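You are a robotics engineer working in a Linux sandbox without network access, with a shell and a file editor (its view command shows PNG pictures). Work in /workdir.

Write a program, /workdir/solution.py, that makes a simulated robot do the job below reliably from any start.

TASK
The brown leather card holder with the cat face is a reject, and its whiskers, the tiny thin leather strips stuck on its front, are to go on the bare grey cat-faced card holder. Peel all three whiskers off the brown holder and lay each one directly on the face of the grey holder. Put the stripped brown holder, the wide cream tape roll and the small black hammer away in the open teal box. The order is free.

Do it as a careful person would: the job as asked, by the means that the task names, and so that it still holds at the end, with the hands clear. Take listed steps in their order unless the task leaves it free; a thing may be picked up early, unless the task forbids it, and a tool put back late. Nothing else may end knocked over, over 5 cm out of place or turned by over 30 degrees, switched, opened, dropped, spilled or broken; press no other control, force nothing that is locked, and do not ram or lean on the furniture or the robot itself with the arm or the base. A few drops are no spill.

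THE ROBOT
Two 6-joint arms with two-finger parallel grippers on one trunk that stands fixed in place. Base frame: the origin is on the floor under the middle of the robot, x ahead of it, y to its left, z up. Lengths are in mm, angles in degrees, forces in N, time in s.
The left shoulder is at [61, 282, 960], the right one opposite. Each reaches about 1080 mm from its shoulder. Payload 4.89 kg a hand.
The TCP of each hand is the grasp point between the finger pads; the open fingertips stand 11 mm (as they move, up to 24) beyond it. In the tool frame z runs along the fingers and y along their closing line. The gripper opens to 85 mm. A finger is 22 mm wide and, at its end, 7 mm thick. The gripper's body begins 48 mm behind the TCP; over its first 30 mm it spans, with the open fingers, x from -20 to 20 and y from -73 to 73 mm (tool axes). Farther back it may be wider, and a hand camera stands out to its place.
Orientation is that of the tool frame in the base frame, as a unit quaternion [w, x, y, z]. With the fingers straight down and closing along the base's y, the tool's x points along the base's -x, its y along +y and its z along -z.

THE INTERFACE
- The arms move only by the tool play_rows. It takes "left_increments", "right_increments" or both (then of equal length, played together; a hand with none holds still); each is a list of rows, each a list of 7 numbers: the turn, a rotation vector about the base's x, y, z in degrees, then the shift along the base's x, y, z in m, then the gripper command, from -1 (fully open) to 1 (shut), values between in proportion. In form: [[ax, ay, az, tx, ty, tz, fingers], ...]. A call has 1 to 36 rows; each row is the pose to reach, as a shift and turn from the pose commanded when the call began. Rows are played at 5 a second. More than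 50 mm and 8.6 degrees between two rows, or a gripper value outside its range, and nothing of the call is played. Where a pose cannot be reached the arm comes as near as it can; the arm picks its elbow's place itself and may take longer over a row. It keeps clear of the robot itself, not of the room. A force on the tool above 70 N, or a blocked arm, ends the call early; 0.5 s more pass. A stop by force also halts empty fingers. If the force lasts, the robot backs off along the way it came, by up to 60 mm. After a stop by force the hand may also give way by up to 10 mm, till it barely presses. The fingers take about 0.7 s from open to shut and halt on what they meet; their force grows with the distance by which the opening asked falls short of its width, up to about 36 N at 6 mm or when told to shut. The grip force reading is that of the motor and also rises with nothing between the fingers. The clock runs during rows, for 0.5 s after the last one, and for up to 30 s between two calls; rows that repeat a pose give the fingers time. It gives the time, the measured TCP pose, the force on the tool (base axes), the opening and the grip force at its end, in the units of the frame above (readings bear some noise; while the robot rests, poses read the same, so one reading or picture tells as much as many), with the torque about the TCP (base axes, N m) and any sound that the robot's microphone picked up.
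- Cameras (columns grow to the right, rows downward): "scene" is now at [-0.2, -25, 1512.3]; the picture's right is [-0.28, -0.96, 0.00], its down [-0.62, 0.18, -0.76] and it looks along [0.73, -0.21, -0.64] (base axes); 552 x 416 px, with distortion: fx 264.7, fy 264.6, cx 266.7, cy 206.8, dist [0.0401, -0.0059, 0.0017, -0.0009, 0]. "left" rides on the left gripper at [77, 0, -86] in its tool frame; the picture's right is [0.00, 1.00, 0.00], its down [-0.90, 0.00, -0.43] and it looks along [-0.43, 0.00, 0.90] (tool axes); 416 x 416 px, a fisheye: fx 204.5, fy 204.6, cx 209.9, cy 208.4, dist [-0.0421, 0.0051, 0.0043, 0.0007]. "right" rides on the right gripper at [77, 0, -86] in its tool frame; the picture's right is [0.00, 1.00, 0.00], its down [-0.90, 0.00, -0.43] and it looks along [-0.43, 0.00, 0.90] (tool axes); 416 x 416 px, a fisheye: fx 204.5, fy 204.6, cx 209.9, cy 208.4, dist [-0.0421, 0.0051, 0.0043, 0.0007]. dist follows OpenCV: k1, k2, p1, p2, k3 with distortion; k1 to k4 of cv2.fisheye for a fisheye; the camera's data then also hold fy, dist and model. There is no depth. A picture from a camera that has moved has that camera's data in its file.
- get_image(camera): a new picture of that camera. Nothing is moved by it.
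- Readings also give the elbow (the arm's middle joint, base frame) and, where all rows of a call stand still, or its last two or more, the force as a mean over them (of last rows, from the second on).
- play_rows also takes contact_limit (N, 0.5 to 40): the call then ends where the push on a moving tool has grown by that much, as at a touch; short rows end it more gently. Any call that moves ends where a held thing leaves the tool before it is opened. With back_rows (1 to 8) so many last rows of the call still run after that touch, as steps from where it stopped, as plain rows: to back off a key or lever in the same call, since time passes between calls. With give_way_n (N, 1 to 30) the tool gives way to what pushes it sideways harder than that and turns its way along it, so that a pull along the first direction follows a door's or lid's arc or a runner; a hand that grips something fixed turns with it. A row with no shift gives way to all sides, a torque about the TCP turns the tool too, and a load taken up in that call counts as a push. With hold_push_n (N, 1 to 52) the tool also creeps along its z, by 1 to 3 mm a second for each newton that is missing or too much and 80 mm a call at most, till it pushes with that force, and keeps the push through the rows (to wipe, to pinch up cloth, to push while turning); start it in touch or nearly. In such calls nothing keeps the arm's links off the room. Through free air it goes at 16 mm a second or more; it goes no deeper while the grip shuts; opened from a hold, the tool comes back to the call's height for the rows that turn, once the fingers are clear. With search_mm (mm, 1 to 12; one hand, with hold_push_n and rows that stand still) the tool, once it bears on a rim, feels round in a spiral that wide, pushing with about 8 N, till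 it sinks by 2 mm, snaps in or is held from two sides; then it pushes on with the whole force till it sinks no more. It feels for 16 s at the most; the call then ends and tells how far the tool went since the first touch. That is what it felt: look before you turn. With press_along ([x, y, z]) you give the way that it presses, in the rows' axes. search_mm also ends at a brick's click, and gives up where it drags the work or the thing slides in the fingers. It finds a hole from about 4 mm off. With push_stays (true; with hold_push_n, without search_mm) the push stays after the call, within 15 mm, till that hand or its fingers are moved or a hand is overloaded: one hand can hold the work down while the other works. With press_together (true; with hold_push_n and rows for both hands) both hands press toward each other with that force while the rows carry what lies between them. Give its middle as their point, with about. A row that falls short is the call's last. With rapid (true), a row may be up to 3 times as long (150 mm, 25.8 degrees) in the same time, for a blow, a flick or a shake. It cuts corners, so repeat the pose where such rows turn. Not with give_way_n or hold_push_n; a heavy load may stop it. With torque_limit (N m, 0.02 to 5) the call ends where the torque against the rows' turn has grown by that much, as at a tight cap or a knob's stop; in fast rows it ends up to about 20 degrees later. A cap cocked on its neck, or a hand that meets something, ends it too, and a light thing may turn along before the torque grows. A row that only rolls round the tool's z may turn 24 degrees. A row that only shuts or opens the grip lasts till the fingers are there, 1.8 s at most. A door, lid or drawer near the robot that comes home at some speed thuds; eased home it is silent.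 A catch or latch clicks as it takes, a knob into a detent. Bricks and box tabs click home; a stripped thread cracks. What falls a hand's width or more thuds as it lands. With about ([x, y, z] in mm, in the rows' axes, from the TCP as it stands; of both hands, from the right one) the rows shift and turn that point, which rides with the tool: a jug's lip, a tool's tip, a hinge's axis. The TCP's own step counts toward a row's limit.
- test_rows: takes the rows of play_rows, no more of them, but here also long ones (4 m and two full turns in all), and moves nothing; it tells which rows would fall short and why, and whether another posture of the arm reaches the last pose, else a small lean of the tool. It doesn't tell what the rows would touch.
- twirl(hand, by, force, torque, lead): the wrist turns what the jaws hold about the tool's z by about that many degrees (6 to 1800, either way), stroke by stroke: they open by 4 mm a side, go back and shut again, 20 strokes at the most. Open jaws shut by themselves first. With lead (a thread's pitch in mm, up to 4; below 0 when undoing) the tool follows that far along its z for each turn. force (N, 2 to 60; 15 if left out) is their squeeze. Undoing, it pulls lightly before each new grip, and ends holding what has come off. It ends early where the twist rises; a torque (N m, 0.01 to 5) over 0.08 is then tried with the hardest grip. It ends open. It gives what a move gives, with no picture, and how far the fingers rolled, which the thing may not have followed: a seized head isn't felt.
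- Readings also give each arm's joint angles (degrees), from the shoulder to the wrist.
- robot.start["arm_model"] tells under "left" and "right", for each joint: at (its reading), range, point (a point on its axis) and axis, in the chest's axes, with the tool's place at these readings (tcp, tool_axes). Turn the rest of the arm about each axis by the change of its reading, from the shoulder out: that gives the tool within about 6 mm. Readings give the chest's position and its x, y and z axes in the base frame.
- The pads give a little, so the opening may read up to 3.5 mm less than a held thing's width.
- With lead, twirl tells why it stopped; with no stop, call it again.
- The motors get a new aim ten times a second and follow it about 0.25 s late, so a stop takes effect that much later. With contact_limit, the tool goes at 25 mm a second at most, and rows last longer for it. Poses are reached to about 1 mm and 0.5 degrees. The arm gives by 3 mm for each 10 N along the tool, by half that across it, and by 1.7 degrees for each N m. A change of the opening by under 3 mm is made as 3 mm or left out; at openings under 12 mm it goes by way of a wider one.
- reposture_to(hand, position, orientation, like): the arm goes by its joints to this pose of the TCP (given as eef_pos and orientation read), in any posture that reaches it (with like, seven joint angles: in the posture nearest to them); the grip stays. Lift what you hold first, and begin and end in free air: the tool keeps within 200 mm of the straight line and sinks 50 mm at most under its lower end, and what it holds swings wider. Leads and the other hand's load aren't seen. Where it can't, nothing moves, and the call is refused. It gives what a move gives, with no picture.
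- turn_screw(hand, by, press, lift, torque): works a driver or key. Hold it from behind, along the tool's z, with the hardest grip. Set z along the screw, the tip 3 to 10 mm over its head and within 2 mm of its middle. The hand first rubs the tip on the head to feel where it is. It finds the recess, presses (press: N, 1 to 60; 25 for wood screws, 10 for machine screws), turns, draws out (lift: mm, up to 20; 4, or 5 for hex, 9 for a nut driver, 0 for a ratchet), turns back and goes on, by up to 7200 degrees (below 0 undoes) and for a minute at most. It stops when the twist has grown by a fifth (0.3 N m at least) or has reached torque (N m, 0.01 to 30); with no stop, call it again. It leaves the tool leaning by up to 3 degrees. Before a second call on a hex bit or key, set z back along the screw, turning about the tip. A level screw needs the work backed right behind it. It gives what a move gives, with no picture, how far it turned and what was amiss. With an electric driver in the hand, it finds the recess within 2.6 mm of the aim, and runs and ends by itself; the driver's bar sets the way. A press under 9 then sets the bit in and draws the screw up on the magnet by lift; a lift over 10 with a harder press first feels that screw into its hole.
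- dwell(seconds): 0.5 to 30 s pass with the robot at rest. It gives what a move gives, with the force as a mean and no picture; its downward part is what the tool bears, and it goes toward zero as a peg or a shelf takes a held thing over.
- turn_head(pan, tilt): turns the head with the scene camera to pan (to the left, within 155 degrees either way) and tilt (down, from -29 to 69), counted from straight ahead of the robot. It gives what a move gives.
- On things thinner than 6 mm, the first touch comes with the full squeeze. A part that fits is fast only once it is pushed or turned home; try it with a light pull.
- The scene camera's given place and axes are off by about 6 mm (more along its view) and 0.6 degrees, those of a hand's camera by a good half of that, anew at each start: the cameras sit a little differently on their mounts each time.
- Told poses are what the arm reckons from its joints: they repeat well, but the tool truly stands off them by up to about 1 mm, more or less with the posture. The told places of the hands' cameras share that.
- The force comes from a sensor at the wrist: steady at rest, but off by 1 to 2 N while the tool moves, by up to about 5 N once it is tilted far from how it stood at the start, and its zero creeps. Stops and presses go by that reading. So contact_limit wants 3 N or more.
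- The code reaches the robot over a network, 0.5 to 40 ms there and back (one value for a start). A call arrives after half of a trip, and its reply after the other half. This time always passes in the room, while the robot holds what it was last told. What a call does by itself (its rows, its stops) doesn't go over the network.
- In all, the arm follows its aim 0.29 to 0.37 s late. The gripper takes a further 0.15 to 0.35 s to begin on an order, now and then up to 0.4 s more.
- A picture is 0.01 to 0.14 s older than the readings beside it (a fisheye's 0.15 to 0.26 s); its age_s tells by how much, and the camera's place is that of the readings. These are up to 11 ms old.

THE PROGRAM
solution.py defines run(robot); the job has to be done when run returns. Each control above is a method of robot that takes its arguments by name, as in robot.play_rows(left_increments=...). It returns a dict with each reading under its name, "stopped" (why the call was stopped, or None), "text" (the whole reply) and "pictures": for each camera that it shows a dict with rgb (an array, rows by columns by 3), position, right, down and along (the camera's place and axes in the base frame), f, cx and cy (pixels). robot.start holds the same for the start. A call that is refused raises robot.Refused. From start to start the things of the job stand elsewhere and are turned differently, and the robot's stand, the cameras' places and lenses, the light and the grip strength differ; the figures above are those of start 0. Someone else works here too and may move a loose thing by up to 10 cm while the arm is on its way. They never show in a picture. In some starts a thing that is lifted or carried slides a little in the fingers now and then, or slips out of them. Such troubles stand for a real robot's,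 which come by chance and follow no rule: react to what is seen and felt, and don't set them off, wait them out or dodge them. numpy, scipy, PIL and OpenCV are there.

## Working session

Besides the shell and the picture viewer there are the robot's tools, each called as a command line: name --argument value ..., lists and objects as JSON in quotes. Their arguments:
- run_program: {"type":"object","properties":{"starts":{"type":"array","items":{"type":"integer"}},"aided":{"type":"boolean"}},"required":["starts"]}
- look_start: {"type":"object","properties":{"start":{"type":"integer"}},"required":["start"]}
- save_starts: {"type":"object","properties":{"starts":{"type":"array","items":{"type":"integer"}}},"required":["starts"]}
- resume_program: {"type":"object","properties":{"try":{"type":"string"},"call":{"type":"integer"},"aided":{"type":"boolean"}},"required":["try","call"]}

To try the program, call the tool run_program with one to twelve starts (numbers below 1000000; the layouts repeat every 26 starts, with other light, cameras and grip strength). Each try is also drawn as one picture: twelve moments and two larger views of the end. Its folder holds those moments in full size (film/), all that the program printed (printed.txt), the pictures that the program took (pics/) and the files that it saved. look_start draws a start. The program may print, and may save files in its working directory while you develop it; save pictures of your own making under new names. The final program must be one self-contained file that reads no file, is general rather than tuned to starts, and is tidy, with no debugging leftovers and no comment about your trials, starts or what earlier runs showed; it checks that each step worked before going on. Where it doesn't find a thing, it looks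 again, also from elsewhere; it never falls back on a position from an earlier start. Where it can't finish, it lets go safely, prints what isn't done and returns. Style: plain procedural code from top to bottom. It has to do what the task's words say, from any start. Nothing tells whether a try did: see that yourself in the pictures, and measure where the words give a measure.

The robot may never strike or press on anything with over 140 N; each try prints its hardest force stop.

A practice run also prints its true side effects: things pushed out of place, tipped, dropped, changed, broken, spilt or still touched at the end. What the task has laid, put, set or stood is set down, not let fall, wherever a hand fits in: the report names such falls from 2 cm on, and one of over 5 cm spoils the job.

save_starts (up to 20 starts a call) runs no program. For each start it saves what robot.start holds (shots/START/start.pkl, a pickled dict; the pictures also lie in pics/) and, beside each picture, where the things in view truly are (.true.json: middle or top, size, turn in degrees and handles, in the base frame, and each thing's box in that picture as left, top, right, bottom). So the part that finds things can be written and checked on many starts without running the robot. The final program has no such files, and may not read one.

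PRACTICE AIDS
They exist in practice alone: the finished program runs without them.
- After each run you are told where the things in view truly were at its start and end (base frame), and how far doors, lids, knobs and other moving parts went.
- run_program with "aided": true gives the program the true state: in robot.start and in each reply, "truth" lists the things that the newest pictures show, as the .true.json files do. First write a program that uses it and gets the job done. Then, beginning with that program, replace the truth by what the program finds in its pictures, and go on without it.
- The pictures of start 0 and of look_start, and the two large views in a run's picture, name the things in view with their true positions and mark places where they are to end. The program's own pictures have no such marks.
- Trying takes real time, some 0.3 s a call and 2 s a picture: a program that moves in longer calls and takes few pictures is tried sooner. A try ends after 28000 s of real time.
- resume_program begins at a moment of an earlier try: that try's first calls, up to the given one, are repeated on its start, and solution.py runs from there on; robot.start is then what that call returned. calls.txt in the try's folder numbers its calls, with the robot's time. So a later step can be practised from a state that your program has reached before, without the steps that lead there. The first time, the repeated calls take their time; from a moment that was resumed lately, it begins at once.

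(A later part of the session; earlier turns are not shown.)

```bash
cd /workdir; cat dev/p3_plan.py
```

```text
# ---------------------------------------------------------------- ways to take and to place

def resting(pose, points, z):
    """The pose, raised or lowered until the lowest of its points lies at height z."""
    return raised(pose, z - carry(pose, points)[:, 2].min())


def pad_corners(width):
    return np.array([(x, y * (width / 2 + 7.5), fingertip(width)) for x in (-11, 11) for y in (-1, 1)])


def pinch(x, y, yaw, pitch, roll, width, z):
    """A tool pose whose fingertips reach down to height z with their lowest stretch at (x, y)."""
    pose = pointing_down(yaw, pitch, roll)
    lowest = np.array([np.clip(pitch / 15.0, -1.0, 1.0) * 7.0, 0.0, fingertip(width)])
    pose[:2, 3] = np.array([x, y]) - (pose[:3, :3] @ lowest)[:2]
    return resting(pose, pad_corners(width), z)


def cornered(place):
    """How far a place in the box's frame lies from its middle towards the corner kept for the hammer's head."""
    return place[:2, 3] @ now["corner"]


def holder_ways():
    """The holder is taken across its pocket, or face down across its back, and let in with its free end first.

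    The fingers lean, as their corners catch its thin edges better than their flat ends do.
    """
    holder = now["brown holder"]
    middle, width = (0.0, 74.0) if shows_its_back(now["views"][-1], holder) else (-8.0, 59.0)
    body = np.array([(x * 51.0, y * 37.5, z) for x in (-1, 1) for y in (-1, 1) for z in (0.0, FACE)])
    floor = BOX_FLOOR + TAPE_HEIGHT * ("tape roll" in now["stowed"])
    grasps, places = [], []
    for end in (0, 180):
        for x, cost in ((-36.0, 0.0), (-8.0, 60.0)):
            cost += crowding(holder @ turn("z", end) @ shift(x), 52.0)
            for flip, pitch in itertools.product((0, 180), (-32, -16, 16, 24, 32, 40)):
                grasp = pinch(x, 0.0, flip, -pitch if flip else pitch, 0.0, width, 0.0)
                grasps.append((shift(0.0, middle) @ turn("z", end) @ grasp, cost + 0.2 * abs(pitch) + 5.0 * (flip == 0), end))
        for side, slope, ahead, aside in itertools.product(range(0, 360, 90), range(14, 66, 4), range(-8, 25, 8), (-6, 0, 6)):
            place = turn("z", side) @ shift(ahead, aside) @ turn("y", slope) @ turn("z", end)
            short = max(45.0 - ahead - 51.0 * np.cos(np.radians(slope)), 0.0)
            places.append((resting(place, body, floor), 1.5 * slope + 2.0 * short + 0.4 * cornered(place), end))
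    return dict(body=body, grasps=grasps, places=places, wide=width + 11.0, held=(width - 7.0, width + 7.0),
                free=width + 9.0, feel=8.0, short=2.2, leeway=14.0)


def tape_ways():
    """The roll is taken by its wall and let in with its other side first."""
    body = np.array([(x, y, z) for x, y in circle(TAPE_OUTER)[::2] for z in (0.0, TAPE_HEIGHT)])
    wall = (TAPE_OUTER + TAPE_INNER) / 2
    grasps, places = [], []
    for around in range(0, 360, 30):
        for flip, pitch in itertools.product((0, 180), (-30, -15, 0, 15, 30)):
            grasp = turn("z", around) @ pinch(0.0, wall, flip, pitch, 0.0, 6.0, 6.0 - abs(pitch) / 15.0)
            grasps.append((grasp, 0.4 * abs(pitch) + clutter(now["tape roll"] @ turn("z", around) @ shift(0.0, 58.0)), around))
        for side, slope, x, y in itertools.product(range(0, 360, 45), (6, 12, 18, 24), (-10, 0, 10), (-10, 0, 10)):
            place = shift(x, y) @ turn("z", side) @ turn("x", slope) @ turn("z", -around)
            places.append((resting(place, body, BOX_FLOOR), slope + 0.8 * cornered(place), around))
    return dict(body=body, grasps=grasps, places=places, wide=22.0, held=(2.0, 12.0), free=16.0, feel=0.0,
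                short=6.0, leeway=20.0)


def clutter(pose):
    """How unlike the bare cloth the latest picture looks around a place where a finger is to go down."""
    level, seen = top_down(now["views"][-1], grid(pose, 22, 12, 2.0), "level")
    around, seen_around = top_down(now["views"][-1], grid(pose, 120, 120, 8.0), "level")
    if not seen.any():
        return 20.0
    return 15.0 * (np.percentile(level[seen] @ DULLER, 80) - np.percentile(around[seen_around] @ DULLER, 15))


def crowding(pose, half):
    """The cost of what lies in the way of two fingers that go down this far to either side of a place."""
    return sum(max(clutter(pose @ shift(0.0, y)) - 12.0, 0.0) for y in (-half, half))


def hammer_ways():
    """The hammer is longer than the box: it goes in head first and leans from corner to corner."""
    half, radius = HAMMER_LENGTH / 2, HEAD_THICKNESS / 2
    body = np.array([(x - half + radius, y * HEAD_LENGTH / 2, z + radius) for y in (-1, 1)
                     for x, z in ((radius, 0), (-radius, 0), (0, radius), (0, -radius))]
                    + [(x, y, 1.0) for x in np.linspace(-60.0, half, 15) for y in (-7.0, 7.0)])
    grasps, places = [], []
    stations = {x: cost + crowding(now["hammer"] @ shift(x), 24.0)
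                for x, cost in ((-20, 0.0), (-5, 7.5), (10, 15.0), (25, 22.5), (40, 60.0))}
    for x, flip, pitch, roll in itertools.product(stations, (0, 180), range(-40, 41, 10), (-12, 0, 12)):
        grasp = pinch(x, 0.0, flip, pitch, roll, 14.0, 1.0)
        grasps.append((grasp, stations[x] + 0.5 * abs(pitch) + 2.0 * abs(roll), 0))
    for corner, slope, gap, roll in itertools.product(range(45, 360, 90), (35, 40, 45, 52, 60), (40, 46, 54, 72), (-20, 0, 20)):
        head = turn("z", corner) @ shift(gap - BOX_INNER * 2 ** 0.5)
        place = head @ turn("y", -slope) @ turn("x", roll) @ shift(half - radius, 0.0, -radius)
        cost = slope + max(gap, 46) - 0.3 * cornered(head) + 1.5 * abs(roll)
        places.append((resting(place, body, BOX_FLOOR), cost, 0))
    return dict(body=body, grasps=grasps, places=places, wide=28.0, held=(7.0, 20.0), free=28.0, feel=0.0,
                short=6.0, leeway=40.0)


def sliding_ways(name):
    """To be slid, the box is pinched by a wall and the grey holder across its pocket."""
    leans = list(itertools.product((0, 180), (-20, 20)))
    if name == "box":
        grasps = [turn("z", side) @ pinch(0.0, (BOX_INNER + BOX_OUTER) / 2, flip, pitch, 0.0, 3.0, BOX_RIM - 12.0)
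                  for side in range(0, 360, 90) for flip, pitch in leans]
        return dict(grasps=grasps, wide=20.0, held=(0.0, 6.0), feel=0.0, short=0.0)
    grasps = [pinch(x, -8.0, flip, pitch, 0.0, 59.0, 0.0) for x in (0.0, -30.0, 30.0) for flip, pitch in leans]
    return dict(grasps=grasps, wide=70.0, held=(52.0, 66.0), feel=8.0, short=2.2)


WAYS = {"brown holder": holder_ways, "tape roll": tape_ways, "hammer": hammer_ways}


def room_inside(poses, points):
    """How far points that enter the box stay from its walls; the poses are in the box's frame."""
    spots = carry(poses, points)
    return np.maximum(BOX_INNER - np.abs(spots[..., :2]).max(-1), spots[..., 2] - BOX_RIM).min(-1)


def room_outside(poses, width):
    """How far a hand at these poses stays from the outside of the box."""
    if "box" not in now:
        return np.full(poses.shape[:-2], np.inf)
    spots = carry(np.linalg.inv(now["box"]) @ poses, hand_outline(width))
    return np.maximum(np.abs(spots[..., :2]).max(-1) - BOX_OUTER, spots[..., 2] - BOX_RIM).min(-1)


def best_drop(hand, ways, grasp, key, start, spare):
    """The cheapest placement in the box for a thing held at this grasp, as its cost and the tool's pose."""
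    places = np.array([place for place, _, other in ways["places"] if other == key])
    costs = np.array([cost for _, cost, other in ways["places"] if other == key])
    drops = now["box"] @ places @ grasp
    good = reachable(hand, drops, spare) & reachable(hand, raised(drops, OVER_RIM), spare)
    if not good.any():
        return np.inf, None
    places, drops, costs = places[good], drops[good], costs[good]
    room = np.minimum(room_inside(places, ways["body"]), room_inside(places @ grasp, hand_outline(ways["free"])))
    costs = costs + 0.15 * tilt_of(drops) + 3.0 * np.maximum(8.0 - room, 0.0) + np.where(room < 3.5, np.inf, 0.0)
    costs += 0.15 * np.maximum(twist_between(hand, start, drops) - 40.0, 0.0)
    for blocked in now["blocked"]:
        costs += 2.0 * np.maximum(50.0 - np.linalg.norm(carry(places - blocked, ways["body"]), axis=-1).mean(-1), 0.0)
    return costs.min(), drops[np.argmin(costs)]


def stopover(hand, grasp, start):
    """The tool's pose that sets a held thing down where the brown holder lay; None if that can't be done."""
    drops = np.array([now["free place"] @ turn("z", yaw) @ grasp for yaw in range(0, 360, 15)])
    good = reachable(hand, drops, 6.0) & reachable(hand, raised(drops, OVER_RIM), 6.0)
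    vacant = "brown holder" in now["stowed"] or apart(now["brown holder"], now["free place"]) > 60.0
    drops = drops[good & vacant & (room_outside(drops, OPEN) > 8.0)]
    return drops[np.argmin(twist_between(hand, start, drops))] if len(drops) else None


def on_the_rim(pose):
    return pose[2, 3] > BENCH + BOX_RIM / 2


def best_grasp(name, ways, hands):
    """The cost, the hand and the grasp that bring a thing into the box with the least tilting and the most room."""
    body, least_room = hand_outline(ways["wide"]), -2.0 if on_the_rim(now[name]) else 8.0
    options = []
    for hand, (grasp, cost, key) in itertools.product(hands, ways["grasps"]):
        pick = now[name] @ grasp
        if not (reachable(hand, pick, 6.0) and reachable(hand, at_height(pick, TRAVEL), 6.0)):
            continue
        if carry(pick, body)[body[:, 2] < -30.0, 2].min() < BENCH + 22.0:
            continue
        tips = carry(np.array([pick] + now["failed"]), fingertip(ways["wide"]) * UP[None])[:, 0]
        if room_outside(pick, ways["wide"]) < least_room or np.any(np.linalg.norm(tips[1:] - tips[0], axis=1) < 18.0):
            cost += HEMMED
        onward = best_drop(hand, ways, grasp, key, pick, 6.0)[0]
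        if not np.isfinite(onward) and stopover(hand, grasp, pick) is not None:
            onward = HEMMED / 2
        options.append((cost + onward + 10.0 * (hand != now["hand"]), hand, grasp, key))
    best = min(options, key=lambda option: option[0], default=[np.inf])
    if not np.isfinite(best[0]):
        raise Trouble(f"neither arm can bring the {name} into the box")
    return best


def gaps_to(poses, points, half_x, half_y):
    """How far points stay outside a rectangle around each pose."""
    if not len(points):
        return np.full(poses.shape[:-2], np.inf)
    local = np.abs(carry(np.linalg.inv(poses), np.asarray(points)))
    return np.maximum(local[..., 0] - half_x, local[..., 1] - half_y).min(-1)


def points_of(whiskers):
    return [point for whisker in whiskers for point in carry(whisker, STRIP)]


def cheapest(hand, poses, costs, width, what, room=8.0):
    """The number of the cheapest tool pose that is in reach and clear of the box."""
    costs = costs + 0.02 * twist_between(hand, now["aim"][hand], poses)
    costs = np.where(reachable(hand, poses, 4.0), costs, np.inf)
    for index in np.argsort(costs)[:3000]:
        if np.isfinite(costs[index]) and room_outside(poses[index], width) > room:
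            return index
    raise Trouble("the hand can't get to " + what)


def relief(points, whiskers=(), margin=0.0):
    """How high the holders and these whiskers stand over the bench, at the points or within a margin of them."""
    height = np.zeros(points.shape[:-1])
    for holder in holders_out():
        x, y = places_in(holder, points)
        nose = np.hypot(x, y + 7.5) < 4.5 + margin
        lip = 0.2 * np.maximum(y + margin - 11.0, 0.0) * (np.abs(x) < 35.0 + margin)
        height += (FACE - 0.5 + nose + lip) * (np.abs(x) < 51.0 + margin) * (np.abs(y + 7.5) < 30.0 + margin)
    for whisker in whiskers:
        x, y = places_in(whisker, points)
        height += 6.0 * (np.abs(x) < WHISKER_LENGTH / 2 + margin) * (np.abs(y) < 2.5 + margin)
    return height


def underside(whisker):
    """Points along a whisker, at the heights at which it rests on what lies under it."""
    along = np.linspace(-1.0, 1.0, 27)
    points = carry(whisker, along[:, None] * STRIP[-1])
    lines = np.linspace(-4.0, 4.0, 33)[:, None] * along
    lines += (relief(points) - lines).max(1, keepdims=True)
    points[:, 2] = BENCH + lines[np.argmin(lines.mean(1))]
    return points


def rise_to_rest(poses, grip, whiskers, margin):
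    """How far each tool pose must be raised for the fingertips to stay on top of all that they sweep over."""
    across = np.linspace(np.mean(grip["held"]) / 2, grip["wide"] / 2 + 7.5, 5)
    soles = carry(poses, np.array([(x, side * y, fingertip(grip["wide"]))
                                   for x in np.linspace(-11.0, 11.0, 12) for y in across for side in (1, -1)]))
    return (BENCH + relief(soles, whiskers, margin) - soles[..., 2]).max(1)


def pinches(grip):
    """The grasps of one kind in a whisker's frame, and their costs on level ground.

    A whisker is curved and may roll out of a pinch across it, most of all where the pads span all of it.
    """
    if grip is BY_ENDS:
        shapes = [(0.0, y, yaw, roll, 0.04 * y * y + 0.5 * abs(roll))
                  for y in range(-8, 9) for yaw in (90, -90) for roll in range(-6, 7, 3)]
    else:
        shapes = [(x, 0.0, yaw, 0.0, 9.0 + 0.12 * (abs(x) - 9.0) ** 2) for x in range(-16, 17) for yaw in (0, 180)]
    return (np.array([pinch(x, y, yaw, 0.0, roll, grip["wide"], 0.0) for x, y, yaw, roll, _ in shapes]),
            np.array([shape[-1] for shape in shapes]))


def whisker_grasp(hand, base, whiskers, others):
    """The whisker that is best taken first, the kind of pinch, the grasp, and how much higher the fingers will land.

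    The pads have to reach down to the whisker's underside, without treading on another whisker.
    """
    placed = [now[base] @ whisker for whisker in whiskers + others]
    options, poses, costs = [], [], []
    for index, grip in itertools.product(range(len(whiskers)), (BY_ENDS, BY_SIDES)):
        grasps, cost = pinches(grip)
        picks, crowd = placed[index] @ grasps, placed[:index] + placed[index + 1:]
        x, _, z = np.moveaxis(carry(np.linalg.inv(picks), underside(placed[index])), -1, 0)
        short = np.where(np.abs(x) < 10.5, z, -np.inf).max(1) - fingertip(grip["wide"])
        for margin, weight in ((0.3, 8.0), (1.5, 2.0), (3.0, 0.7)):
            cost += weight * np.maximum(short + rise_to_rest(picks, grip, crowd, margin) - 0.6 * (grip is BY_ENDS), 0.0)
        for failed in now["failed"]:
            alike = np.abs(picks[:, :3, 1] @ failed[:3, 1])
            cost += alike * np.maximum(12.0 - 0.6 * np.linalg.norm(picks[:, :2, 3] - failed[:2, 3], axis=1), 0.0)
        options += [(index, grip, grasp, rise) for grasp, rise in zip(grasps, rise_to_rest(picks, grip, [], 1.5))]
        poses, costs = poses + list(picks), costs + list(cost)
    best = cheapest(hand, np.array(poses), np.array(costs), BY_ENDS["wide"], "a whisker")
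    return options[best]


def whisker_place(hand, grip, grasp, laid):
    """Where on the grey holder's face the held whisker goes: beside the nose, and clear of those laid before."""
    x, y, yaw = np.reshape(np.meshgrid(np.arange(-33, 34, 6), np.arange(-26, 11, 3), np.arange(0, 360, 15)), (3, -1))
    places = np.tile(np.eye(4), (len(x), 1, 1))
    places[:, :3, :3] = Rotation.from_rotvec(yaw[:, None] * UP, degrees=True).as_matrix()
    places[:, :3, 3] = np.c_[x, y, np.full(len(x), FACE)]
    drops, crowd = now["grey holder"] @ places @ grasp, [now["grey holder"] @ whisker for whisker in laid]
    costs = np.min([np.hypot(x - a, y - b) for a, b in ((-27, 1), (-27, -18), (27, -8))], 0)
    costs += 0.15 * np.abs((yaw + 90) % 180 - 90) + 0.2 * np.maximum(twist_between(hand, now["aim"][hand], drops) - 40.0, 0.0)
    costs += 4.0 * (rise_to_rest(drops, grip, crowd, 0.5) + rise_to_rest(drops, grip, crowd, 3.0))
    costs += 8.0 * np.maximum(5.5 - gaps_to(places, points_of(laid) + list(NOSE), WHISKER_LENGTH / 2, 2.5), 0.0)
    costs += 10.0 * np.maximum(6.0 - inside_face(places), 0.0)
    return places[cheapest(hand, drops, costs, grip["wide"], "the grey holder's face")]


def inside_face(whiskers):
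    """How far whiskers, given in a holder's frame, stay inside the edge of its face."""
    points = carry(whiskers, STRIP)
    return np.minimum(50.0 - np.abs(points[..., 0]), 29.0 - np.abs(points[..., 1] + 7.5)).min(-1)
```

```bash
cd /workdir; sed -n 1,330p dev/p4_job.py
```

```text
# ---------------------------------------------------------------- getting about

def move(hand, *goals, **options):
    stopped = go(hand, *goals, **options)
    if stopped:
        raise Trouble(stopped)


def shifted_along_arm(hand, poses, distances):
    """Copies of the poses, moved level away from the shoulder by each of the distances."""
    poses = np.repeat(poses[..., None, :, :], len(distances), -3)
    poses[..., :2, 3] += np.asarray(distances)[:, None] * unit(poses[..., :2, 3] - SHOULDER[hand][:2])
    return poses


def within_reach(hand, pose):
    poses = shifted_along_arm(hand, pose, sorted(range(-300, 300, 5), key=abs))
    stretch = posture(hand, poses)[0]
    return poses[np.argmax((stretch > STRETCH_MIN) & (stretch < STRETCH_MAX))]


def route(hand, goal, width, lowest):
    """The poses that lead up and across to a goal: no lower than told, and high enough to clear the box."""
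    start = now["aim"][hand]
    for height in np.arange(lowest, max(lowest, TRAVEL) + 61.0, 20.0):
        up, over = (within_reach(hand, at_height(pose, max(pose[2, 3], height))) for pose in (start, goal))
        if room_outside(way_between(hand, up, over)[::12], max(width, now["width"][hand])).min() > 8.0:
            break
    return [up] * bool(up[2, 3] > start[2, 3] + 1.0), [over] * bool(over[2, 3] > goal[2, 3] + 1.0)


def travel(hand, goal, width=None, lowest=TRAVEL, settle=3, step=40.0):
    """Goes up, across and down to the goal; the fingers open no wider before they are up."""
    width = now["width"][hand] if width is None else width
    up, over = route(hand, goal, width, lowest)
    if up and width > now["width"][hand]:
        move(hand, up.pop(), step=step)
    move(hand, *up, *over, goal, width=width, settle=settle, step=step)


def bring(hand, goal, lowest):
    """Eases the load off its ground and takes it to the goal by the direct way."""
    start = now["aim"][hand]
    up, over = route(hand, goal, now["width"][hand], lowest)
    easing = [raised(start, 3.0), raised(start, 10.0)] if start[2, 3] < LOW - 10.0 else []
    move(hand, *easing, *up, *over, goal, step=45.0, settle=2)
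    check_hold()


def park(hand):
    travel(hand, shift(530.0, SIDE[hand] * 500.0, BENCH + 400.0) @ pointing_down(0.0), OPEN, settle=0)


def use(hand):
    """Clears the way for a hand and, the first time, finds how its camera sits from views of the bench."""
    if now["hand"] != hand:
        park(HANDS[hand == HANDS[0]])
        now["hand"] = hand
    if hand not in now["surveys"]:
        near, far = now["survey line"]
        views = []
        for part, height, twist, pitch in ((0.1, 280, -80, 0), (1.0, 280, 80, 0), (0.5, 230, 0, 10),
                                           (0.2, 200, -40, 0), (0.7, 260, -130, 0), (0.3, 260, 130, 0)):
            views.append(look_at(near + part * (far - near), height, twist, pitch))
            if len(views) >= 4 and calibrate(views):
                break
        now["surveys"][hand] = views


# ---------------------------------------------------------------- looking

def look():
    hand = now["hand"]
    now["views"].append(as_view(hand, now["robot"].get_image(camera=hand)["pictures"][hand]))
    return now["views"][-1]


def viewpoint(target, height, yaw, pitch):
    """The tool pose that puts the camera at this height, with the target in clear view beside the fingers."""
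    pose = pointing_down(yaw, pitch)
    eye = on_bench(*target[:2], yaw) @ shift(-height * np.tan(np.radians(pitch + 10.0)), 0.0, height)
    pose[:3, 3] = eye[:3, 3] - pose[:3, :3] @ CAMERA_IN_TOOL
    return pose


def look_at(target, height, twist=None, pitch=0):
    """Takes a picture of a point on the bench from above, as nearly as the arm allows."""
    hand = now["hand"]
    twist = posture(hand, now["aim"][hand])[1] if twist is None else twist
    pulls = np.array([0, -20, 20, -50, 50, -90, 90, -140, 140, -200, -300, -450])
    choices = list(itertools.product((0, 40, 110), range(0, 360, 15), (-15, 0, 10, 20, 30)))
    poses = shifted_along_arm(hand, np.array([viewpoint(target, height + more, *rest) for more, *rest in choices]), pulls)
    costs = (np.array([0.5 * more + abs(lean - pitch) for more, _, lean in choices])[:, None] + 0.6 * np.abs(pulls)
             + 0.2 * np.abs(posture(hand, poses)[1] - twist) + np.where(reachable(hand, poses, 12.0), 0.0, np.inf))
    for pose in poses.reshape(-1, 4, 4)[np.argsort(costs.ravel())]:
        if room_outside(pose, OPEN) > 15.0:
            travel(hand, pose, OPEN)
            return look()


def sightings(name, views):
    """Where these views seem to show a thing, the best match first."""
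    found = []
    for view in views:
        eye = camera_pose(view)
        ahead = np.clip((BENCH - eye[2, 3]) / min(eye[2, 2], -0.5) * (0.5 if view["fisheye"] else 1.0), 0.0, None)
        centre = np.r_[(eye[:3, 3] + ahead * eye[:3, 2])[:2], BENCH]
        found.append(spot(view, name, centre, min(1.4 * (eye[2, 3] - BENCH), 600.0)))
    return [pose for pose, match in sorted(found, key=lambda fit: -fit[1]) if match > 0.68 * SURE[name]
            and pose[0, 3] > ROBOT_FRONT and min(apart(pose, shift(*SHOULDER[hand])) for hand in HANDS) < REACH]


def follow(name, leads, height):
    """Looks from close above at places where a thing may be; gives the view that shows it for sure, or None."""
    tried = []
    while leads and len(tried) < 5:
        lead = leads.pop(0)
        looks = sum(apart(lead, other) < 40.0 for other in tried)
        if looks < 2:
            tried.append(lead)
            twist = (posture(now["hand"], now["aim"][now["hand"]])[1] + 270.0) % 360.0 - 180.0 if looks else None
            view = look_at(lead[:3, 3], height, twist)
            pose, match = spot(view, name, lead[:3, 3], 130.0)
            remote = "box" in now and apart(pose, now["box"]) > 400.0
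            if match > max(SURE[name], 0.8 * remote) and apart(pose, lead) < 50.0:
                now[name] = pose
                return view
            leads = sightings(name, [view]) + leads
    return None


def locate(name, height=260.0):
    """Finds a thing from close above: where it was, where pictures hint at it, or else all over the bench."""
    hand, known = now["hand"], [now[other][:3, 3] for other in (name, "box", "brown holder") if other in now]
    view = follow(name, [now[name]] if name in now else sightings(name, now["views"][:3] + now["views"][3:][-4:]), height)
    lookouts = [np.array([x, y, BENCH]) for x in (420, 660, 900) for y in range(-720, 721, 240)
                if 300.0 < np.hypot(x, y - SHOULDER[hand][1]) < 1050.0]
    lookouts = sorted(lookouts, key=lambda point: np.linalg.norm(point - (known or [tool(hand)[:3, 3]])[0]))[:9]
    while view is None and lookouts:
        view = follow(name, sightings(name, [look_at(lookouts.pop(0), 380.0)]), height)
    if view is None:
        raise Trouble(f"the {name} is nowhere to be seen")
    return view


def moved_by(name, pose):
    """How far the ends of a thing stand off their known places at this pose."""
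    if SHAPES[name][1] == 1:
        return apart(pose, now[name])
    return np.abs(carry(pose, STRIP * 4) - carry(now[name], STRIP * 4)).max()


def stayed_put(name, view, slack):
    """Tells whether the part of a thing that a view shows is where it was."""
    pose, match = fit_outline(view, name, now[name], 0.3)
    return match > 0.6 and moved_by(name, pose) < slack


def still_there(name, view, slack):
    """Updates a thing's pose from a view that shows enough of it; tells whether it has stayed put."""
    pose, match = fit_outline(view, name, now[name])
    if match < SURE[name] or apart(pose, now[name]) > 5.0:
        other, better = spot(view, name, now[name][:3, 3], 125.0)
        if better > match + 0.05:
            pose, match = other, better
    if match < 0.78 * SURE[name]:
        if stayed_put(name, view, 4.0):
            return True
        raise Trouble(f"the {name} is not where it was")
    moved, now[name] = moved_by(name, pose), pose
    return moved < slack


def look_past(name, hover, width, **options):
    """Goes near a pose that hovers over a thing, but to where the fingers don't hide the thing, and looks."""
    hand = now["hand"]
    middle = now[name][:3, 3] + SHAPES[name][0] * UP
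    poses = np.array([shift(x, y) @ hover for x in range(-150, 151, 10) for y in range(-150, 151, 10)])
    x, y, z = (carry(np.linalg.inv(poses), middle[None])[:, 0] - CAMERA_IN_TOOL).T
    hidden = np.maximum(np.degrees(np.arctan2(-x, z)) - 19.0, 0.0) + np.maximum(np.degrees(np.arctan2(np.abs(y), z)) - 15.0, 0.0)
    costs = hidden + 0.05 * np.linalg.norm(poses[:, :2, 3] - hover[:2, 3], axis=1)
    travel(hand, poses[cheapest(hand, poses, costs, BY_ENDS["wide"], "the " + name)], width, **options)
    return look()


# ---------------------------------------------------------------- the whiskers

def whiskers_on_brown(first_side):
    """Looks at the brown holder's face from close by and from three sides."""
    hand, name = now["hand"], "brown holder"
    locate(name)
    poses = []
    for side in range(first_side, first_side + 360, 120):
        options = [viewpoint(now[name][:3, 3], height, yaw_of(now[name]) + side + more, 28)
                   for height in (90, 110) for more in (0, 20, -20, 40, -40)]
        poses += [pose for pose in options if reachable(hand, pose, 6.0) and room_outside(pose, OPEN) > 15.0][:1]
    backwards = posture(hand, now["aim"][hand])[1] > 0.0
    seen = []
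    for pose in sorted(poses, key=lambda pose: posture(hand, pose)[1], reverse=bool(backwards)):
        travel(hand, pose, OPEN, lowest=LOW + 25.0)
        view = look()
        if not still_there(name, view, 20.0):
            raise Trouble("the brown holder was moved")
        seen.append((view, now[name]))
    if len(seen) < 2:
        raise Trouble("the brown holder can't be seen from close by")
    calibrate(now["surveys"][hand] + [view for view, _ in seen])
    return stuck_whiskers(seen)


def whiskers_on_grey():
    """The whiskers that lie well on the grey holder's face and those that lie askew, in its frame."""
    view = locate("grey holder", 150.0)
    laid, askew = [], []
    for whisker in laid_whiskers(view, now["grey holder"]):
        clear = gaps_to(whisker, points_of(laid) + list(NOSE), WHISKER_LENGTH / 2 - 2.0, 0.5) > 0.0
        (laid if clear and inside_face(whisker) > -1.0 else askew).append(whisker)
    return laid, askew


def dropped_whiskers():
    """Searches the bench outwards from the holders; gives the first whisker that two views agree on."""
    brown, grey = now["brown holder"][:3, 3], now["grey holder"][:3, 3]
    middle = on_bench(*((brown + grey) / 2)[:2], np.degrees(np.arctan2(*(grey - brown)[1::-1])))
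    spots = [(0, 0), (-85, 0), (85, 0), (0, 85), (0, -85)] + list(circle(210.0)[::6])
    for target in carry(middle, np.insert(np.array(spots, float), 2, 0.0, axis=1)):
        for whisker in fallen_whiskers(look_at(target, 160.0), target, 120.0):
            placed = now["bench"] @ whisker
            misses = sum(apart(placed, failed) < 20.0 for failed in now["failed"])
            if misses < 4 and inside_face(np.linalg.inv(now["grey holder"]) @ placed) < -1.0:
                for again in fallen_whiskers(look_at(placed[:3, 3], 140.0), placed[:3, 3], 45.0):
                    if gaps_to(whisker, [again[:3, 3]], 6.0, 3.0) < 0.0:
                        return [again]
    now["searches"] += 1
    raise Trouble("a whisker is nowhere to be seen")


def take_whisker(base, whiskers, others):
    """Pinches one of the whiskers with the fingertips on its ground; gives the way it is held."""
    hand = now["hand"]
    index, grip, grasp, rise = whisker_grasp(hand, base, whiskers, others)
    hover = raised(now[base] @ whiskers[index] @ grasp, HOVER)
    if base != "bench" and not still_there(base, look_past(base, hover, grip["wide"], lowest=LOW), 20.0):
        raise Trouble(f"the {base} was moved")
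    pick = raised(now[base] @ whiskers.pop(index) @ grasp, rise)
    travel(hand, raised(pick, 7.0), grip["wide"], lowest=LOW, step=25.0, settle=1)
    now["failed"].append(pick)
    if not touch(hand, raised(pick, -9.0)) or tool(hand)[2, 3] > pick[2, 3] + 2.5:
        raise Trouble("the fingers found no level ground beside the whisker")
    if grip is BY_ENDS:
        move(hand, raised(now["aim"][hand], fingertip(WHISKER_LENGTH) - fingertip(grip["wide"])))
        set_fingers(hand, WHISKER_LENGTH - 5.0)
    else:
        for width in (8.0, 0.0):
            press(hand, 3.5)
            set_fingers(hand, width)
    take_up("whisker", pick, grip["held"], carry(np.linalg.inv(grasp), STRIP))
    if base != "bench":
        peel(base)
    return grip, grasp


def peel(base):
    """Rocks the hand over the fingertip nearer the holder's middle and lifts; checks that the holder stays behind."""
    hand = now["hand"]
    start, width = now["aim"][hand], opening(hand)
    side = np.sign((now[base][:3, 3] - start[:3, 3]) @ start[:3, 1])
    pivot = start @ shift(0.0, side * (width / 2 + 7.5), fingertip(width))
    for angle in ROCKS:
        rocked = pivot @ turn("x", side * angle) @ np.linalg.inv(pivot) @ start
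        if room_outside(rocked, width) < 2.0:
            rocked = start
        move(hand, rocked, rocked, raised(rocked, 4.0), at_height(start, LOW), settle=1)
        check_hold()
        view, lifted = look(), tool(hand) @ np.linalg.inv(start) @ now[base]
        if fit_outline(view, base, lifted, 0.3)[1] < max(fit_outline(view, base, now[base], 0.3)[1], 0.5):
            return
        touch(hand, start, step=3.0)
    raise Trouble(f"the whisker does not come off the {base}")


def lay_whisker(grip, grasp, laid):
    """Lays the pinched whisker down on the grey holder's face."""
    hand, name = now["hand"], "grey holder"
    for _ in range(3):
        drop = now[name] @ whisker_place(hand, grip, grasp, laid) @ grasp
        bring(hand, raised(drop, 7.0), LOW)
        if stayed_put(name, look(), 6.0):
            break
        if still_there(name, look_past(name, raised(drop, HOVER), None, lowest=LOW), 4.0):
            bring(hand, raised(drop, 7.0), LOW)
            break
    else:
        raise Trouble("the grey holder keeps moving")
    if not touch(hand, raised(drop, -4.0)):
        raise Trouble("the grey holder's face was not felt")
    move(hand, raised(now["aim"][hand], 0.8))
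    release(hand, grip["wide"] - 1.0)
    move(hand, raised(now["aim"][hand], 12.0), step=4.0)


def move_whiskers():
    """Goes on until three whiskers are seen lying on the grey holder's face."""
    use(now["whisker hand"])
    stuck, due = [], None
    for round_ in range(14):
        laid, askew = whiskers_on_grey()
        if len(laid) >= 3 and not stuck:
            now["stripped"] = True
            return
        if now["searches"] >= 2:
            break
        try:
            if len(laid) != due and "brown holder" not in now["stowed"]:
                due = None
                stuck = whiskers_on_brown(-90 + 60 * round_)[:3 - len(laid)]
                now["stripped"] = not stuck
            due = len(laid) + 1
            if stuck:
                hold = take_whisker("brown holder", stuck, [])
            elif askew:
                hold = take_whisker("grey holder", askew, laid)
            else:
                hold = take_whisker("bench", dropped_whiskers(), [])
            lay_whisker(*hold, laid)
        except Trouble as trouble:
            recover(trouble)
    raise Trouble("not all three whiskers lie on the grey holder")
```

```bash
cd /workdir; sed -n 331,650p dev/p4_job.py; cat dev/d9_debug.py
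```

```text
# ---------------------------------------------------------------- holding and letting go

def take_up(name, pick, widths, body):
    """Notes what the fingers have closed on; a pick that gave no hold stays on the list of failed ones."""
    now["load"] = dict(name=name, origin=pick, widths=widths, body=body)
    check_hold()
    now["failed"].pop()


def close_on(pick, ways, depth):
    """Goes down to a pick, or feels for the ground this far below it, and shuts the fingers unless something bars them."""
    hand = now["hand"]
    if touch(hand, raised(pick, 12.0), step=5.0, force=6.0) or touch(hand, raised(pick, -depth), step=2.0):
        # The fingers reach farther as they close.
        open_, closed = (carry(pick, pad_corners(width))[:, 2].min() for width in (ways["wide"], np.mean(ways["held"])))
        if now["aim"][hand][2, 3] > pick[2, 3] + closed - open_ + ways["short"]:
            return False
        move(hand, raised(now["aim"][hand], max(open_ - closed - 0.8, 0.0)))
    set_fingers(hand, 0.0)
    return True


def holding():
    return now["load"]["widths"][0] < opening(now["hand"]) < now["load"]["widths"][1]


def check_hold():
    if not holding():
        raise Trouble(f"the {now['load']['name']} is not between the fingers")


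def release(hand, width):
    set_fingers(hand, width)
    now["load"] = None


def recover(trouble):
    """Sets down what is still in the fingers where it was taken from, and lifts the hand clear."""
    print("Trying again:", trouble)
    hand, load = now["hand"], now["load"]
    if load:
        set_fingers(hand, now["width"][hand])
        try:
            if holding() and np.linalg.norm(tool(hand)[:3, 3] - load["origin"][:3, 3]) > 10.0:
                travel(hand, raised(load["origin"], 20.0), lowest=max(tool(hand)[2, 3], LOW), settle=0)
                touch(hand, raised(load["origin"], -2.0), step=3.0)
        except Trouble as more:
            print("While setting it down:", more)
        release(hand, min(opening(hand) + 11.0, OPEN))
    go(hand, within_reach(hand, at_height(now["aim"][hand], max(now["aim"][hand][2, 3], TRAVEL))), step=25.0)


# ---------------------------------------------------------------- after a fall

def slide(starts, way):
    """Lowers the shut fingertips at the first point they can and draws them level, pressing on what they meet there."""
    hand = now["hand"]
    choices = list(itertools.product(range(len(starts)), range(0, 360, 15), range(0, 46, 15)))
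    poses = np.array([pinch(*starts[i][:2], yaw, pitch, 0.0, 0.0, starts[i][2]) for i, yaw, pitch in choices])
    room = np.min([room_outside(shift(*part * way) @ poses, 0.0) for part in np.linspace(0.0, 1.0, 7)], 0)
    costs = np.array([8.0 * i + pitch for i, _, pitch in choices]) - np.minimum(room, 12.0)
    costs[~reachable(hand, shift(*way) @ poses, 4.0) | (room < 3.0)] = np.inf
    pose = poses[cheapest(hand, poses, costs, 0.0, "a fallen thing", 3.0)]
    travel(hand, raised(pose, 30.0), 0.0)
    if touch(hand, pose, step=3.0):
        go(hand, now["aim"][hand], shift(*way) @ now["aim"][hand], step=4.0, hold_push_n=6.0, press_along=[0.0, 0.0, -1.0])
    else:
        touch(hand, shift(*way) @ pose, step=5.0, force=8.0)
    move(hand, raised(now["aim"][hand], 30.0), step=10.0)


def gaps_around(name, pose):
    """How far a thing at this pose stays from the box and from the grey holder."""
    points = carry(pose, np.insert(SHAPES[name][2][:, :2], 2, 0.0, axis=1))
    return np.array([gaps_to(now["box"], points, BOX_OUTER, BOX_OUTER), gaps_to(now["grey holder"], points, 51.0, 37.0)])


def slide_clear(name):
    """Slides a thing that the fingers can't get around towards open ground, only a little if it touches the grey holder."""
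    pose, ways = now[name], np.c_[circle(1.0)[::3], np.zeros(16)]
    costs = [clutter(shift(*80.0 * way) @ on_bench(*pose[:2, 3], np.degrees(np.arctan2(way[1], way[0])) + 90.0))
             - np.minimum(gaps_around(name, shift(*30.0 * way) @ pose), 30.0) @ (1.0, 1.5) for way in ways]
    length = 22.0 if gaps_around(name, pose)[1] < 10.0 else 45.0
    middle = -35.0 if name == "hammer" else 0.0
    slide(carry(pose, np.array([(middle + x, 0.0, 0.0) for x in (0, -15, 15, -30, 30)])), length * ways[np.argmin(costs)])
    now["failed"].clear()


def topple():
    """Looks at the box's walls from outside, and wipes along the one that the brown holder leans on, if any."""
    for yaw in range(0, 360, 90):
        side = now["box"] @ turn("z", yaw)
        view = look_at((side @ shift(170.0))[:3, 3], 230.0)
        level, seen = top_down(view, grid(side @ shift(BOX_OUTER, 0.0, 40.0) @ turn("y", 90), 24, 63, 3.0), "level")
        if places_in(side, camera_pose(view)[:3, 3])[0] > 110.0 and np.mean(seen & (redness(level) > 0.3)) > 0.06:
            along = -np.sign(places_in(side, now["grey holder"][:3, 3])[1]) * side[:3, 1]
            slide([(side @ shift(BOX_OUTER + 18.0, 0.0, 12.0))[:3, 3] - 150.0 * along], 235.0 * along)
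            return


def put_back(name, stood):
    """Pinches the box or the grey holder and slides it towards where it stood before something fell against it."""
    hand, symmetry, ways = now["hand"], SHAPES[name][1], sliding_ways(name)
    for _ in range(2):
        if still_there(name, look_at(now[name][:3, 3], 280.0), 10.0):
            break
    pose = now[name]
    spin = (yaw_of(stood) - yaw_of(pose) + symmetry / 2) % symmetry - symmetry / 2
    if apart(pose, stood) < 30.0 and abs(spin) < 18.0:
        return
    way = shift(*0.8 * (stood - pose)[:3, 3] + UP) @ pose @ turn("z", 0.8 * spin) @ np.linalg.inv(pose)
    picks = [pose @ grasp for grasp in ways["grasps"]]
    for pick in sorted(picks, key=lambda pick: tilt_of(pick) + 0.1 * twist_between(hand, now["aim"][hand], pick)):
        stages = np.array([raised(pick, 50.0), pick, way @ pick, raised(way @ pick, 50.0)])
        if reachable(hand, stages, 6.0).all() and (name == "box" or room_outside(stages, ways["wide"]).min() > 5.0):
            travel(hand, stages[0], ways["wide"])
            if close_on(pick, ways, ways["feel"]):
                touch(hand, way @ now["aim"][hand], step=4.0, force=12.0)
                set_fingers(hand, ways["wide"])
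                move(hand, raised(now["aim"][hand], 50.0), step=15.0)
                now[name] = way @ pose @ shift(z=-1.0)
                locate(name, 280.0)
                return


# ---------------------------------------------------------------- into the box

def take(name):
    """Grips a thing in a way that lets it go into the box; gives that way."""
    hand = best_grasp(name, WAYS[name](), HANDS)[1]
    if hand != now["hand"]:
        use(hand)
        locate("box", 290.0)
        locate(name)
    ways = WAYS[name]()
    cost, hand, grasp, key = best_grasp(name, ways, [hand])
    if cost > HEMMED:
        slide_clear(name)
        raise Trouble(f"the fingers had no room around the {name}")
    now["failed"].append(now[name] @ grasp)
    travel(hand, raised(now[name] @ grasp, 60.0), ways["wide"])
    if not still_there(name, look(), 10.0):
        raise Trouble(f"the {name} was moved")
    now["failed"][-1] = pick = now[name] @ grasp
    if not close_on(pick, ways, 0.0 if on_the_rim(now[name]) else ways["feel"]):
        raise Trouble(f"the fingers came down on something beside the {name}")
    take_up(name, pick, ways["held"], carry(np.linalg.inv(grasp), ways["body"]))
    return ways, grasp, key


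def lower_into_box(name, ways, grasp, key):
    hand, lowest = now["hand"], now["load"]["origin"][2, 3] + OVER_RIM
    for _ in range(3):
        cost, drop = best_drop(hand, ways, grasp, key, now["aim"][hand], 0.0)
        if not np.isfinite(cost):
            nearer = stopover(hand, grasp, now["aim"][hand])
            if nearer is not None:
                bring(hand, raised(nearer, OVER_RIM), lowest)
                now["load"]["origin"], now[name] = nearer, nearer @ np.linalg.inv(grasp)
            raise Trouble(f"the {name} won't go into the box as it is held")
        above = raised(drop, OVER_RIM)
        bring(hand, above, lowest)
        if stayed_put("box", look(), 3.0):
            break
        if still_there("box", look_past("box", above, None, lowest=above[2, 3]), 4.0):
            bring(hand, above, lowest)
            break
    else:
        raise Trouble("the box keeps moving")
    depths = np.arange(0.0, 11.0)
    lower = np.linalg.inv(now["box"]) @ np.array([raised(drop, -depth) for depth in depths])
    depth = np.max(depths * (room_inside(lower, hand_outline(ways["free"])) > 3.0))
    touch(hand, raised(drop, -depth), step=4.0)
    if holding() and ways["leeway"] < tool(hand)[2, 3] - drop[2, 3] < HEAP:
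        # What stands propped up in the box may settle under a light push.
        touch(hand, raised(drop, -depth), step=4.0, force=6.0)
    if tool(hand)[2, 3] - drop[2, 3] > HEAP:
        now["blocked"] += [np.linalg.inv(now["box"]) @ drop @ np.linalg.inv(grasp)] * holding()
        go(hand, above, step=15.0)
        raise Trouble(f"the {name} did not get down into the box")
    for _ in range(3):
        release(hand, ways["free"])
        if opening(hand) > ways["free"] - 2.5:
            break
        # The box's walls bar the fingers, and the box would come up with them.
        set_fingers(hand, 0.0)
        move(hand, raised(now["aim"][hand], 6.0), step=3.0)
    move(hand, above, step=15.0)


def shows_in_box(view, name):
    """The roll shows as a pale ring, the holder as a brown patch and the hammer as a long, unbroken dark line."""
    if name == "tape roll":
        fits = [spot(view, "tape roll in the box", now["box"][:3, 3] + height * UP, 24.0) for height in (6.0, 14.0, 26.0)]
        return max(match for _, match in fits) > 0.4
    level, seen = top_down(view, grid(raised(now["box"], BOX_RIM), 58, 58, 1.0), "level")
    if name == "brown holder":
        return np.sum(seen & (redness(level) > 0.25)) > 250
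    pale, runs = np.percentile(level[seen, 0], 90), []
    for yaw in range(0, 180, 4):
        points = grid(turn("z", yaw) @ shift(z=BOX_RIM), 84, 40, 2.0)
        level, seen = top_down(view, carry(now["box"], points), "level")
        red = np.where(seen & (np.abs(points[..., :2]).max(-1) < 59.0), level[..., 0], pale)
        runs.append(cv2.dilate(cv2.blur(red, (3, 2)), np.ones((1, 55), np.uint8)).min())
    return min(runs) < pale - 0.95


def is_in_box(name, leads):
    """Looks into the box, and for a thing where it may have fallen; notes where it lies if it is not inside."""
    view = locate("box", 290.0)
    if leads and name != "hammer":
        pose, match = spot(view, name, raised(now["box"], BOX_RIM)[:3, 3], 90.0)
        leads = [pose] * bool(match > 0.9 * SURE[name]) + leads
    found = follow(name, leads, 260.0)
    if found is None:
        if shows_in_box(view, name):
            return True
        if name == "brown holder":
            topple()
        found = locate(name)
    # What stands upright in the box may look as if it lay on the bench behind the wall.
    place, eye = now[name][:3, 3], camera_pose(found)[:3, 3]
    sight = [place] + [place + (eye - place) * BOX_RIM / (eye[2] - BENCH)] * bool(shows_in_box(view, name))
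    return np.abs(places_in(now["box"], np.array(sight))).max(0).min() < BOX_INNER and not on_the_rim(now[name])


def put_away(name):
    """Goes on until the thing is seen inside the box."""
    if name == "brown holder" and not now["stripped"]:
        raise Trouble("it may still carry a whisker")
    locate(name)
    now["blocked"], stood = [], {}
    for _ in range(12):
        leads = []
        try:
            lower_into_box(name, *take(name))
        except Trouble as trouble:
            leads = [now[name], on_bench(*tool(now["hand"])[:2, 3], 0.0)]
            if now["load"] and not stood:
                stood = {other: now[other] for other in ("box", "grey holder")}
            recover(trouble)
        if is_in_box(name, leads):
            break
    else:
        raise Trouble(f"the {name} is not in the box")
    now["stowed"].append(name)
    for other, pose in stood.items():
        attempt(f"keeping the {other} in its place", put_back, other, pose)


# ---------------------------------------------------------------- the job

def get_bearings():
    """Finds the box and the holders, and takes up the hand that reaches both holders."""
    now["hand"] = HANDS[0]
    park(HANDS[1])
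    locate("brown holder")
    now["free place"] = now["brown holder"]
    near = now["brown holder"][:3, 3]
    towards = [pose[:3, 3] - near for pose in sightings("box", now["views"][:3]) if apart(pose, now["brown holder"]) > 100.0]
    now["survey line"] = near, near + 240.0 * unit((towards + [near])[0] * (1.0, 1.0, 0.0))
    use(HANDS[0])
    locate("box", 290.0)
    keep_a_corner()
    locate("grey holder", 150.0)
    picks = np.array([raised(now[name], 30.0) @ pointing_down(0.0) for name in ("brown holder", "grey holder")])
    stretches = {hand: posture(hand, picks)[0] for hand in HANDS}
    spares = {hand: min(STRETCH_MAX - stretch.max(), stretch.min() - STRETCH_MIN) for hand, stretch in stretches.items()}
    now["whisker hand"] = max(HANDS, key=lambda hand: min(spares[hand], 40.0))


def keep_a_corner():
    """Notes the corner of the box that suits the hammer's head, so that the other things leave its floor free."""
    try:
        locate("hammer")
        ways = hammer_ways()
        _, hand, grasp, key = best_grasp("hammer", ways, HANDS)
    except Trouble as trouble:
        print("No corner is kept for the hammer:", trouble)
        return
    drop = best_drop(hand, ways, grasp, key, now["hammer"] @ grasp, 6.0)[1]
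    if drop is not None:
        now["corner"] = -unit((np.linalg.inv(now["box"]) @ drop @ np.linalg.inv(grasp))[:2, 0])


def attempt(what, step, *arguments):
    """Runs a step; where it fails, lets go and notes it as undone."""
    now["undone"].pop(what, None)
    try:
        step(*arguments)
    except Trouble as trouble:
        now["undone"][what] = trouble
        if now["load"]:
            recover(trouble)
    return what not in now["undone"]


def run(robot):
    now.clear()
    now.update(robot=robot, reading=robot.start, bench=shift(z=BENCH), mount={}, casts={}, surveys={}, failed=[], blocked=[], stowed=[])
    now.update(aim={hand: tool(hand) for hand in HANDS}, width=dict.fromkeys(HANDS, OPEN))
    now.update(load=None, corner=np.zeros(2), searches=0, stripped=False, undone={})
    now["views"] = [as_view(camera, picture) for camera, picture in robot.start["pictures"].items()]
    if attempt("the whole job", get_bearings):
        # The roll lies in the holder's way to the box, so it goes in first. The hammer leans over both.
        attempt("putting the tape roll away", put_away, "tape roll")
        laid = attempt("moving the whiskers", move_whiskers)
        for name in ("brown holder", "tape roll", "hammer", "brown holder"):
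            if name not in now["stowed"]:
                attempt(f"putting the {name} away", put_away, name)
        if laid:
            attempt("keeping the whiskers on the grey holder", move_whiskers)
    attempt("drawing the hand back", park, now["hand"])
    for what, trouble in now["undone"].items():
        print(f"Not done: {what} ({trouble})")


import pickle, time, traceback
_log = open("log.txt", "w")
def _say(*a):
    print("%6.1f" % now["reading"]["time_s"], *a, file=_log, flush=True)
def _who():
    return "/".join(f.name for f in traceback.extract_stack()[:-2] if f.name in globals() and f.name[0] != "_" and f.name not in ("run", "attempt", "go", "move"))[-60:]
def _p(p): return "(%.1f %.1f %.1f y%.0f)" % (*p[:3, 3], yaw_of(p))
_play, _look, _spot, _fit, _strips, _still, _run, _recover, _cal = play, look, spot, fit_outline, strips, still_there, run, recover, calibrate
def play(hand, poses, **o):
    s = _play(hand, poses, **o); r = now["reading"]
    _say("play", hand, _who(), len(poses), o or "", r[hand + "_eef_pos"], "goal", np.round(poses[-1][:3, 3], 1).tolist(), "tilt %.0f" % tilt_of(poses[-1]), "F", r[hand + "_wrist_force"], "T", r[hand + "_wrist_torque"], "w", r[hand + "_width"], (s or "")[:60], [l for l in r["text"].splitlines() if "sound" in l or "hear" in l] or "")
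    return s
def look():
    hand = now["hand"]; r = now["robot"].get_image(camera=hand); now["n"] = now.get("n", 0) + 1
    now["views"].append(as_view(hand, r["pictures"][hand]))
    tag = "%02d_%s" % (now["n"], _who().replace("/", "-")[-40:])
    pickle.dump({"pic": r["pictures"][hand], "truth": r.get("truth"), "hand": hand, "tool": tool(hand), "width": opening(hand), "now": {k: v for k, v in now.items() if k in SHAPES or k in ("mount", "load", "casts", "corner")}}, open(tag + ".pkl", "wb"))
    _say("LOOK", tag, [(t["name"][:9], t.get("centre"), t.get("yaw"), t.get("tilt")) for t in r.get("truth") or [] if any(w in t["name"] for w in ("holder", "whisker", "tape roll", "hammer", "gift")) and "centre" in t])
    return now["views"][-1]
def spot(view, name, centre, radius):
    p, m = _spot(view, name, centre, radius); _say("  spot", name, _p(p), "%.2f" % m); return p, m
def strips(e, p, l):
    f = _strips(e, p, l); _say("  strips", [_p(x) for x in f]); return f
def still_there(name, view, slack):
    b = now[name]; m = _fit(view, name, b)[1]; s = _still(name, view, slack); _say("  still", name, _p(b), _p(now[name]), "%.2f" % m, s); return s
_stay = stayed_put
def stayed_put(name, view, slack):
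    s = _stay(name, view, slack); p, m = _fit(now["views"][-1], name, now[name], 0.3); _say("  glance", name, "%.2f %.2f d%.1f" % (m, _fit(now["views"][-1], name, now[name], 1.0)[1], np.abs(carry(p, STRIP * 4) - carry(now[name], STRIP * 4)).max()), s); return s
_peel = peel
def peel(base):
    hand = now["hand"]; start = now["aim"][hand]; _peel(base); v = now["views"][-1]
    _say("  peel lifted %.2f stayed %.2f" % (_fit(v, base, tool(hand) @ np.linalg.inv(start) @ now[base], 0.3)[1], _fit(v, base, now[base], 0.3)[1]))
def recover(t):
    _say("TROUBLE", t); _recover(t)
def calibrate(views):
    ok = _cal(views); m = now["mount"][views[0]["camera"]]; _say("  calibrate", ok, np.round(m[:3, 3], 1), np.round(Rotation.from_matrix(m[:3, :3]).as_rotvec(degrees=True), 2)); return ok
def run(robot):
    try: _run(robot)
    except Exception: print(traceback.format_exc()[-900:]); _say(traceback.format_exc())
    print("end %.0f s" % now["reading"]["time_s"])
```

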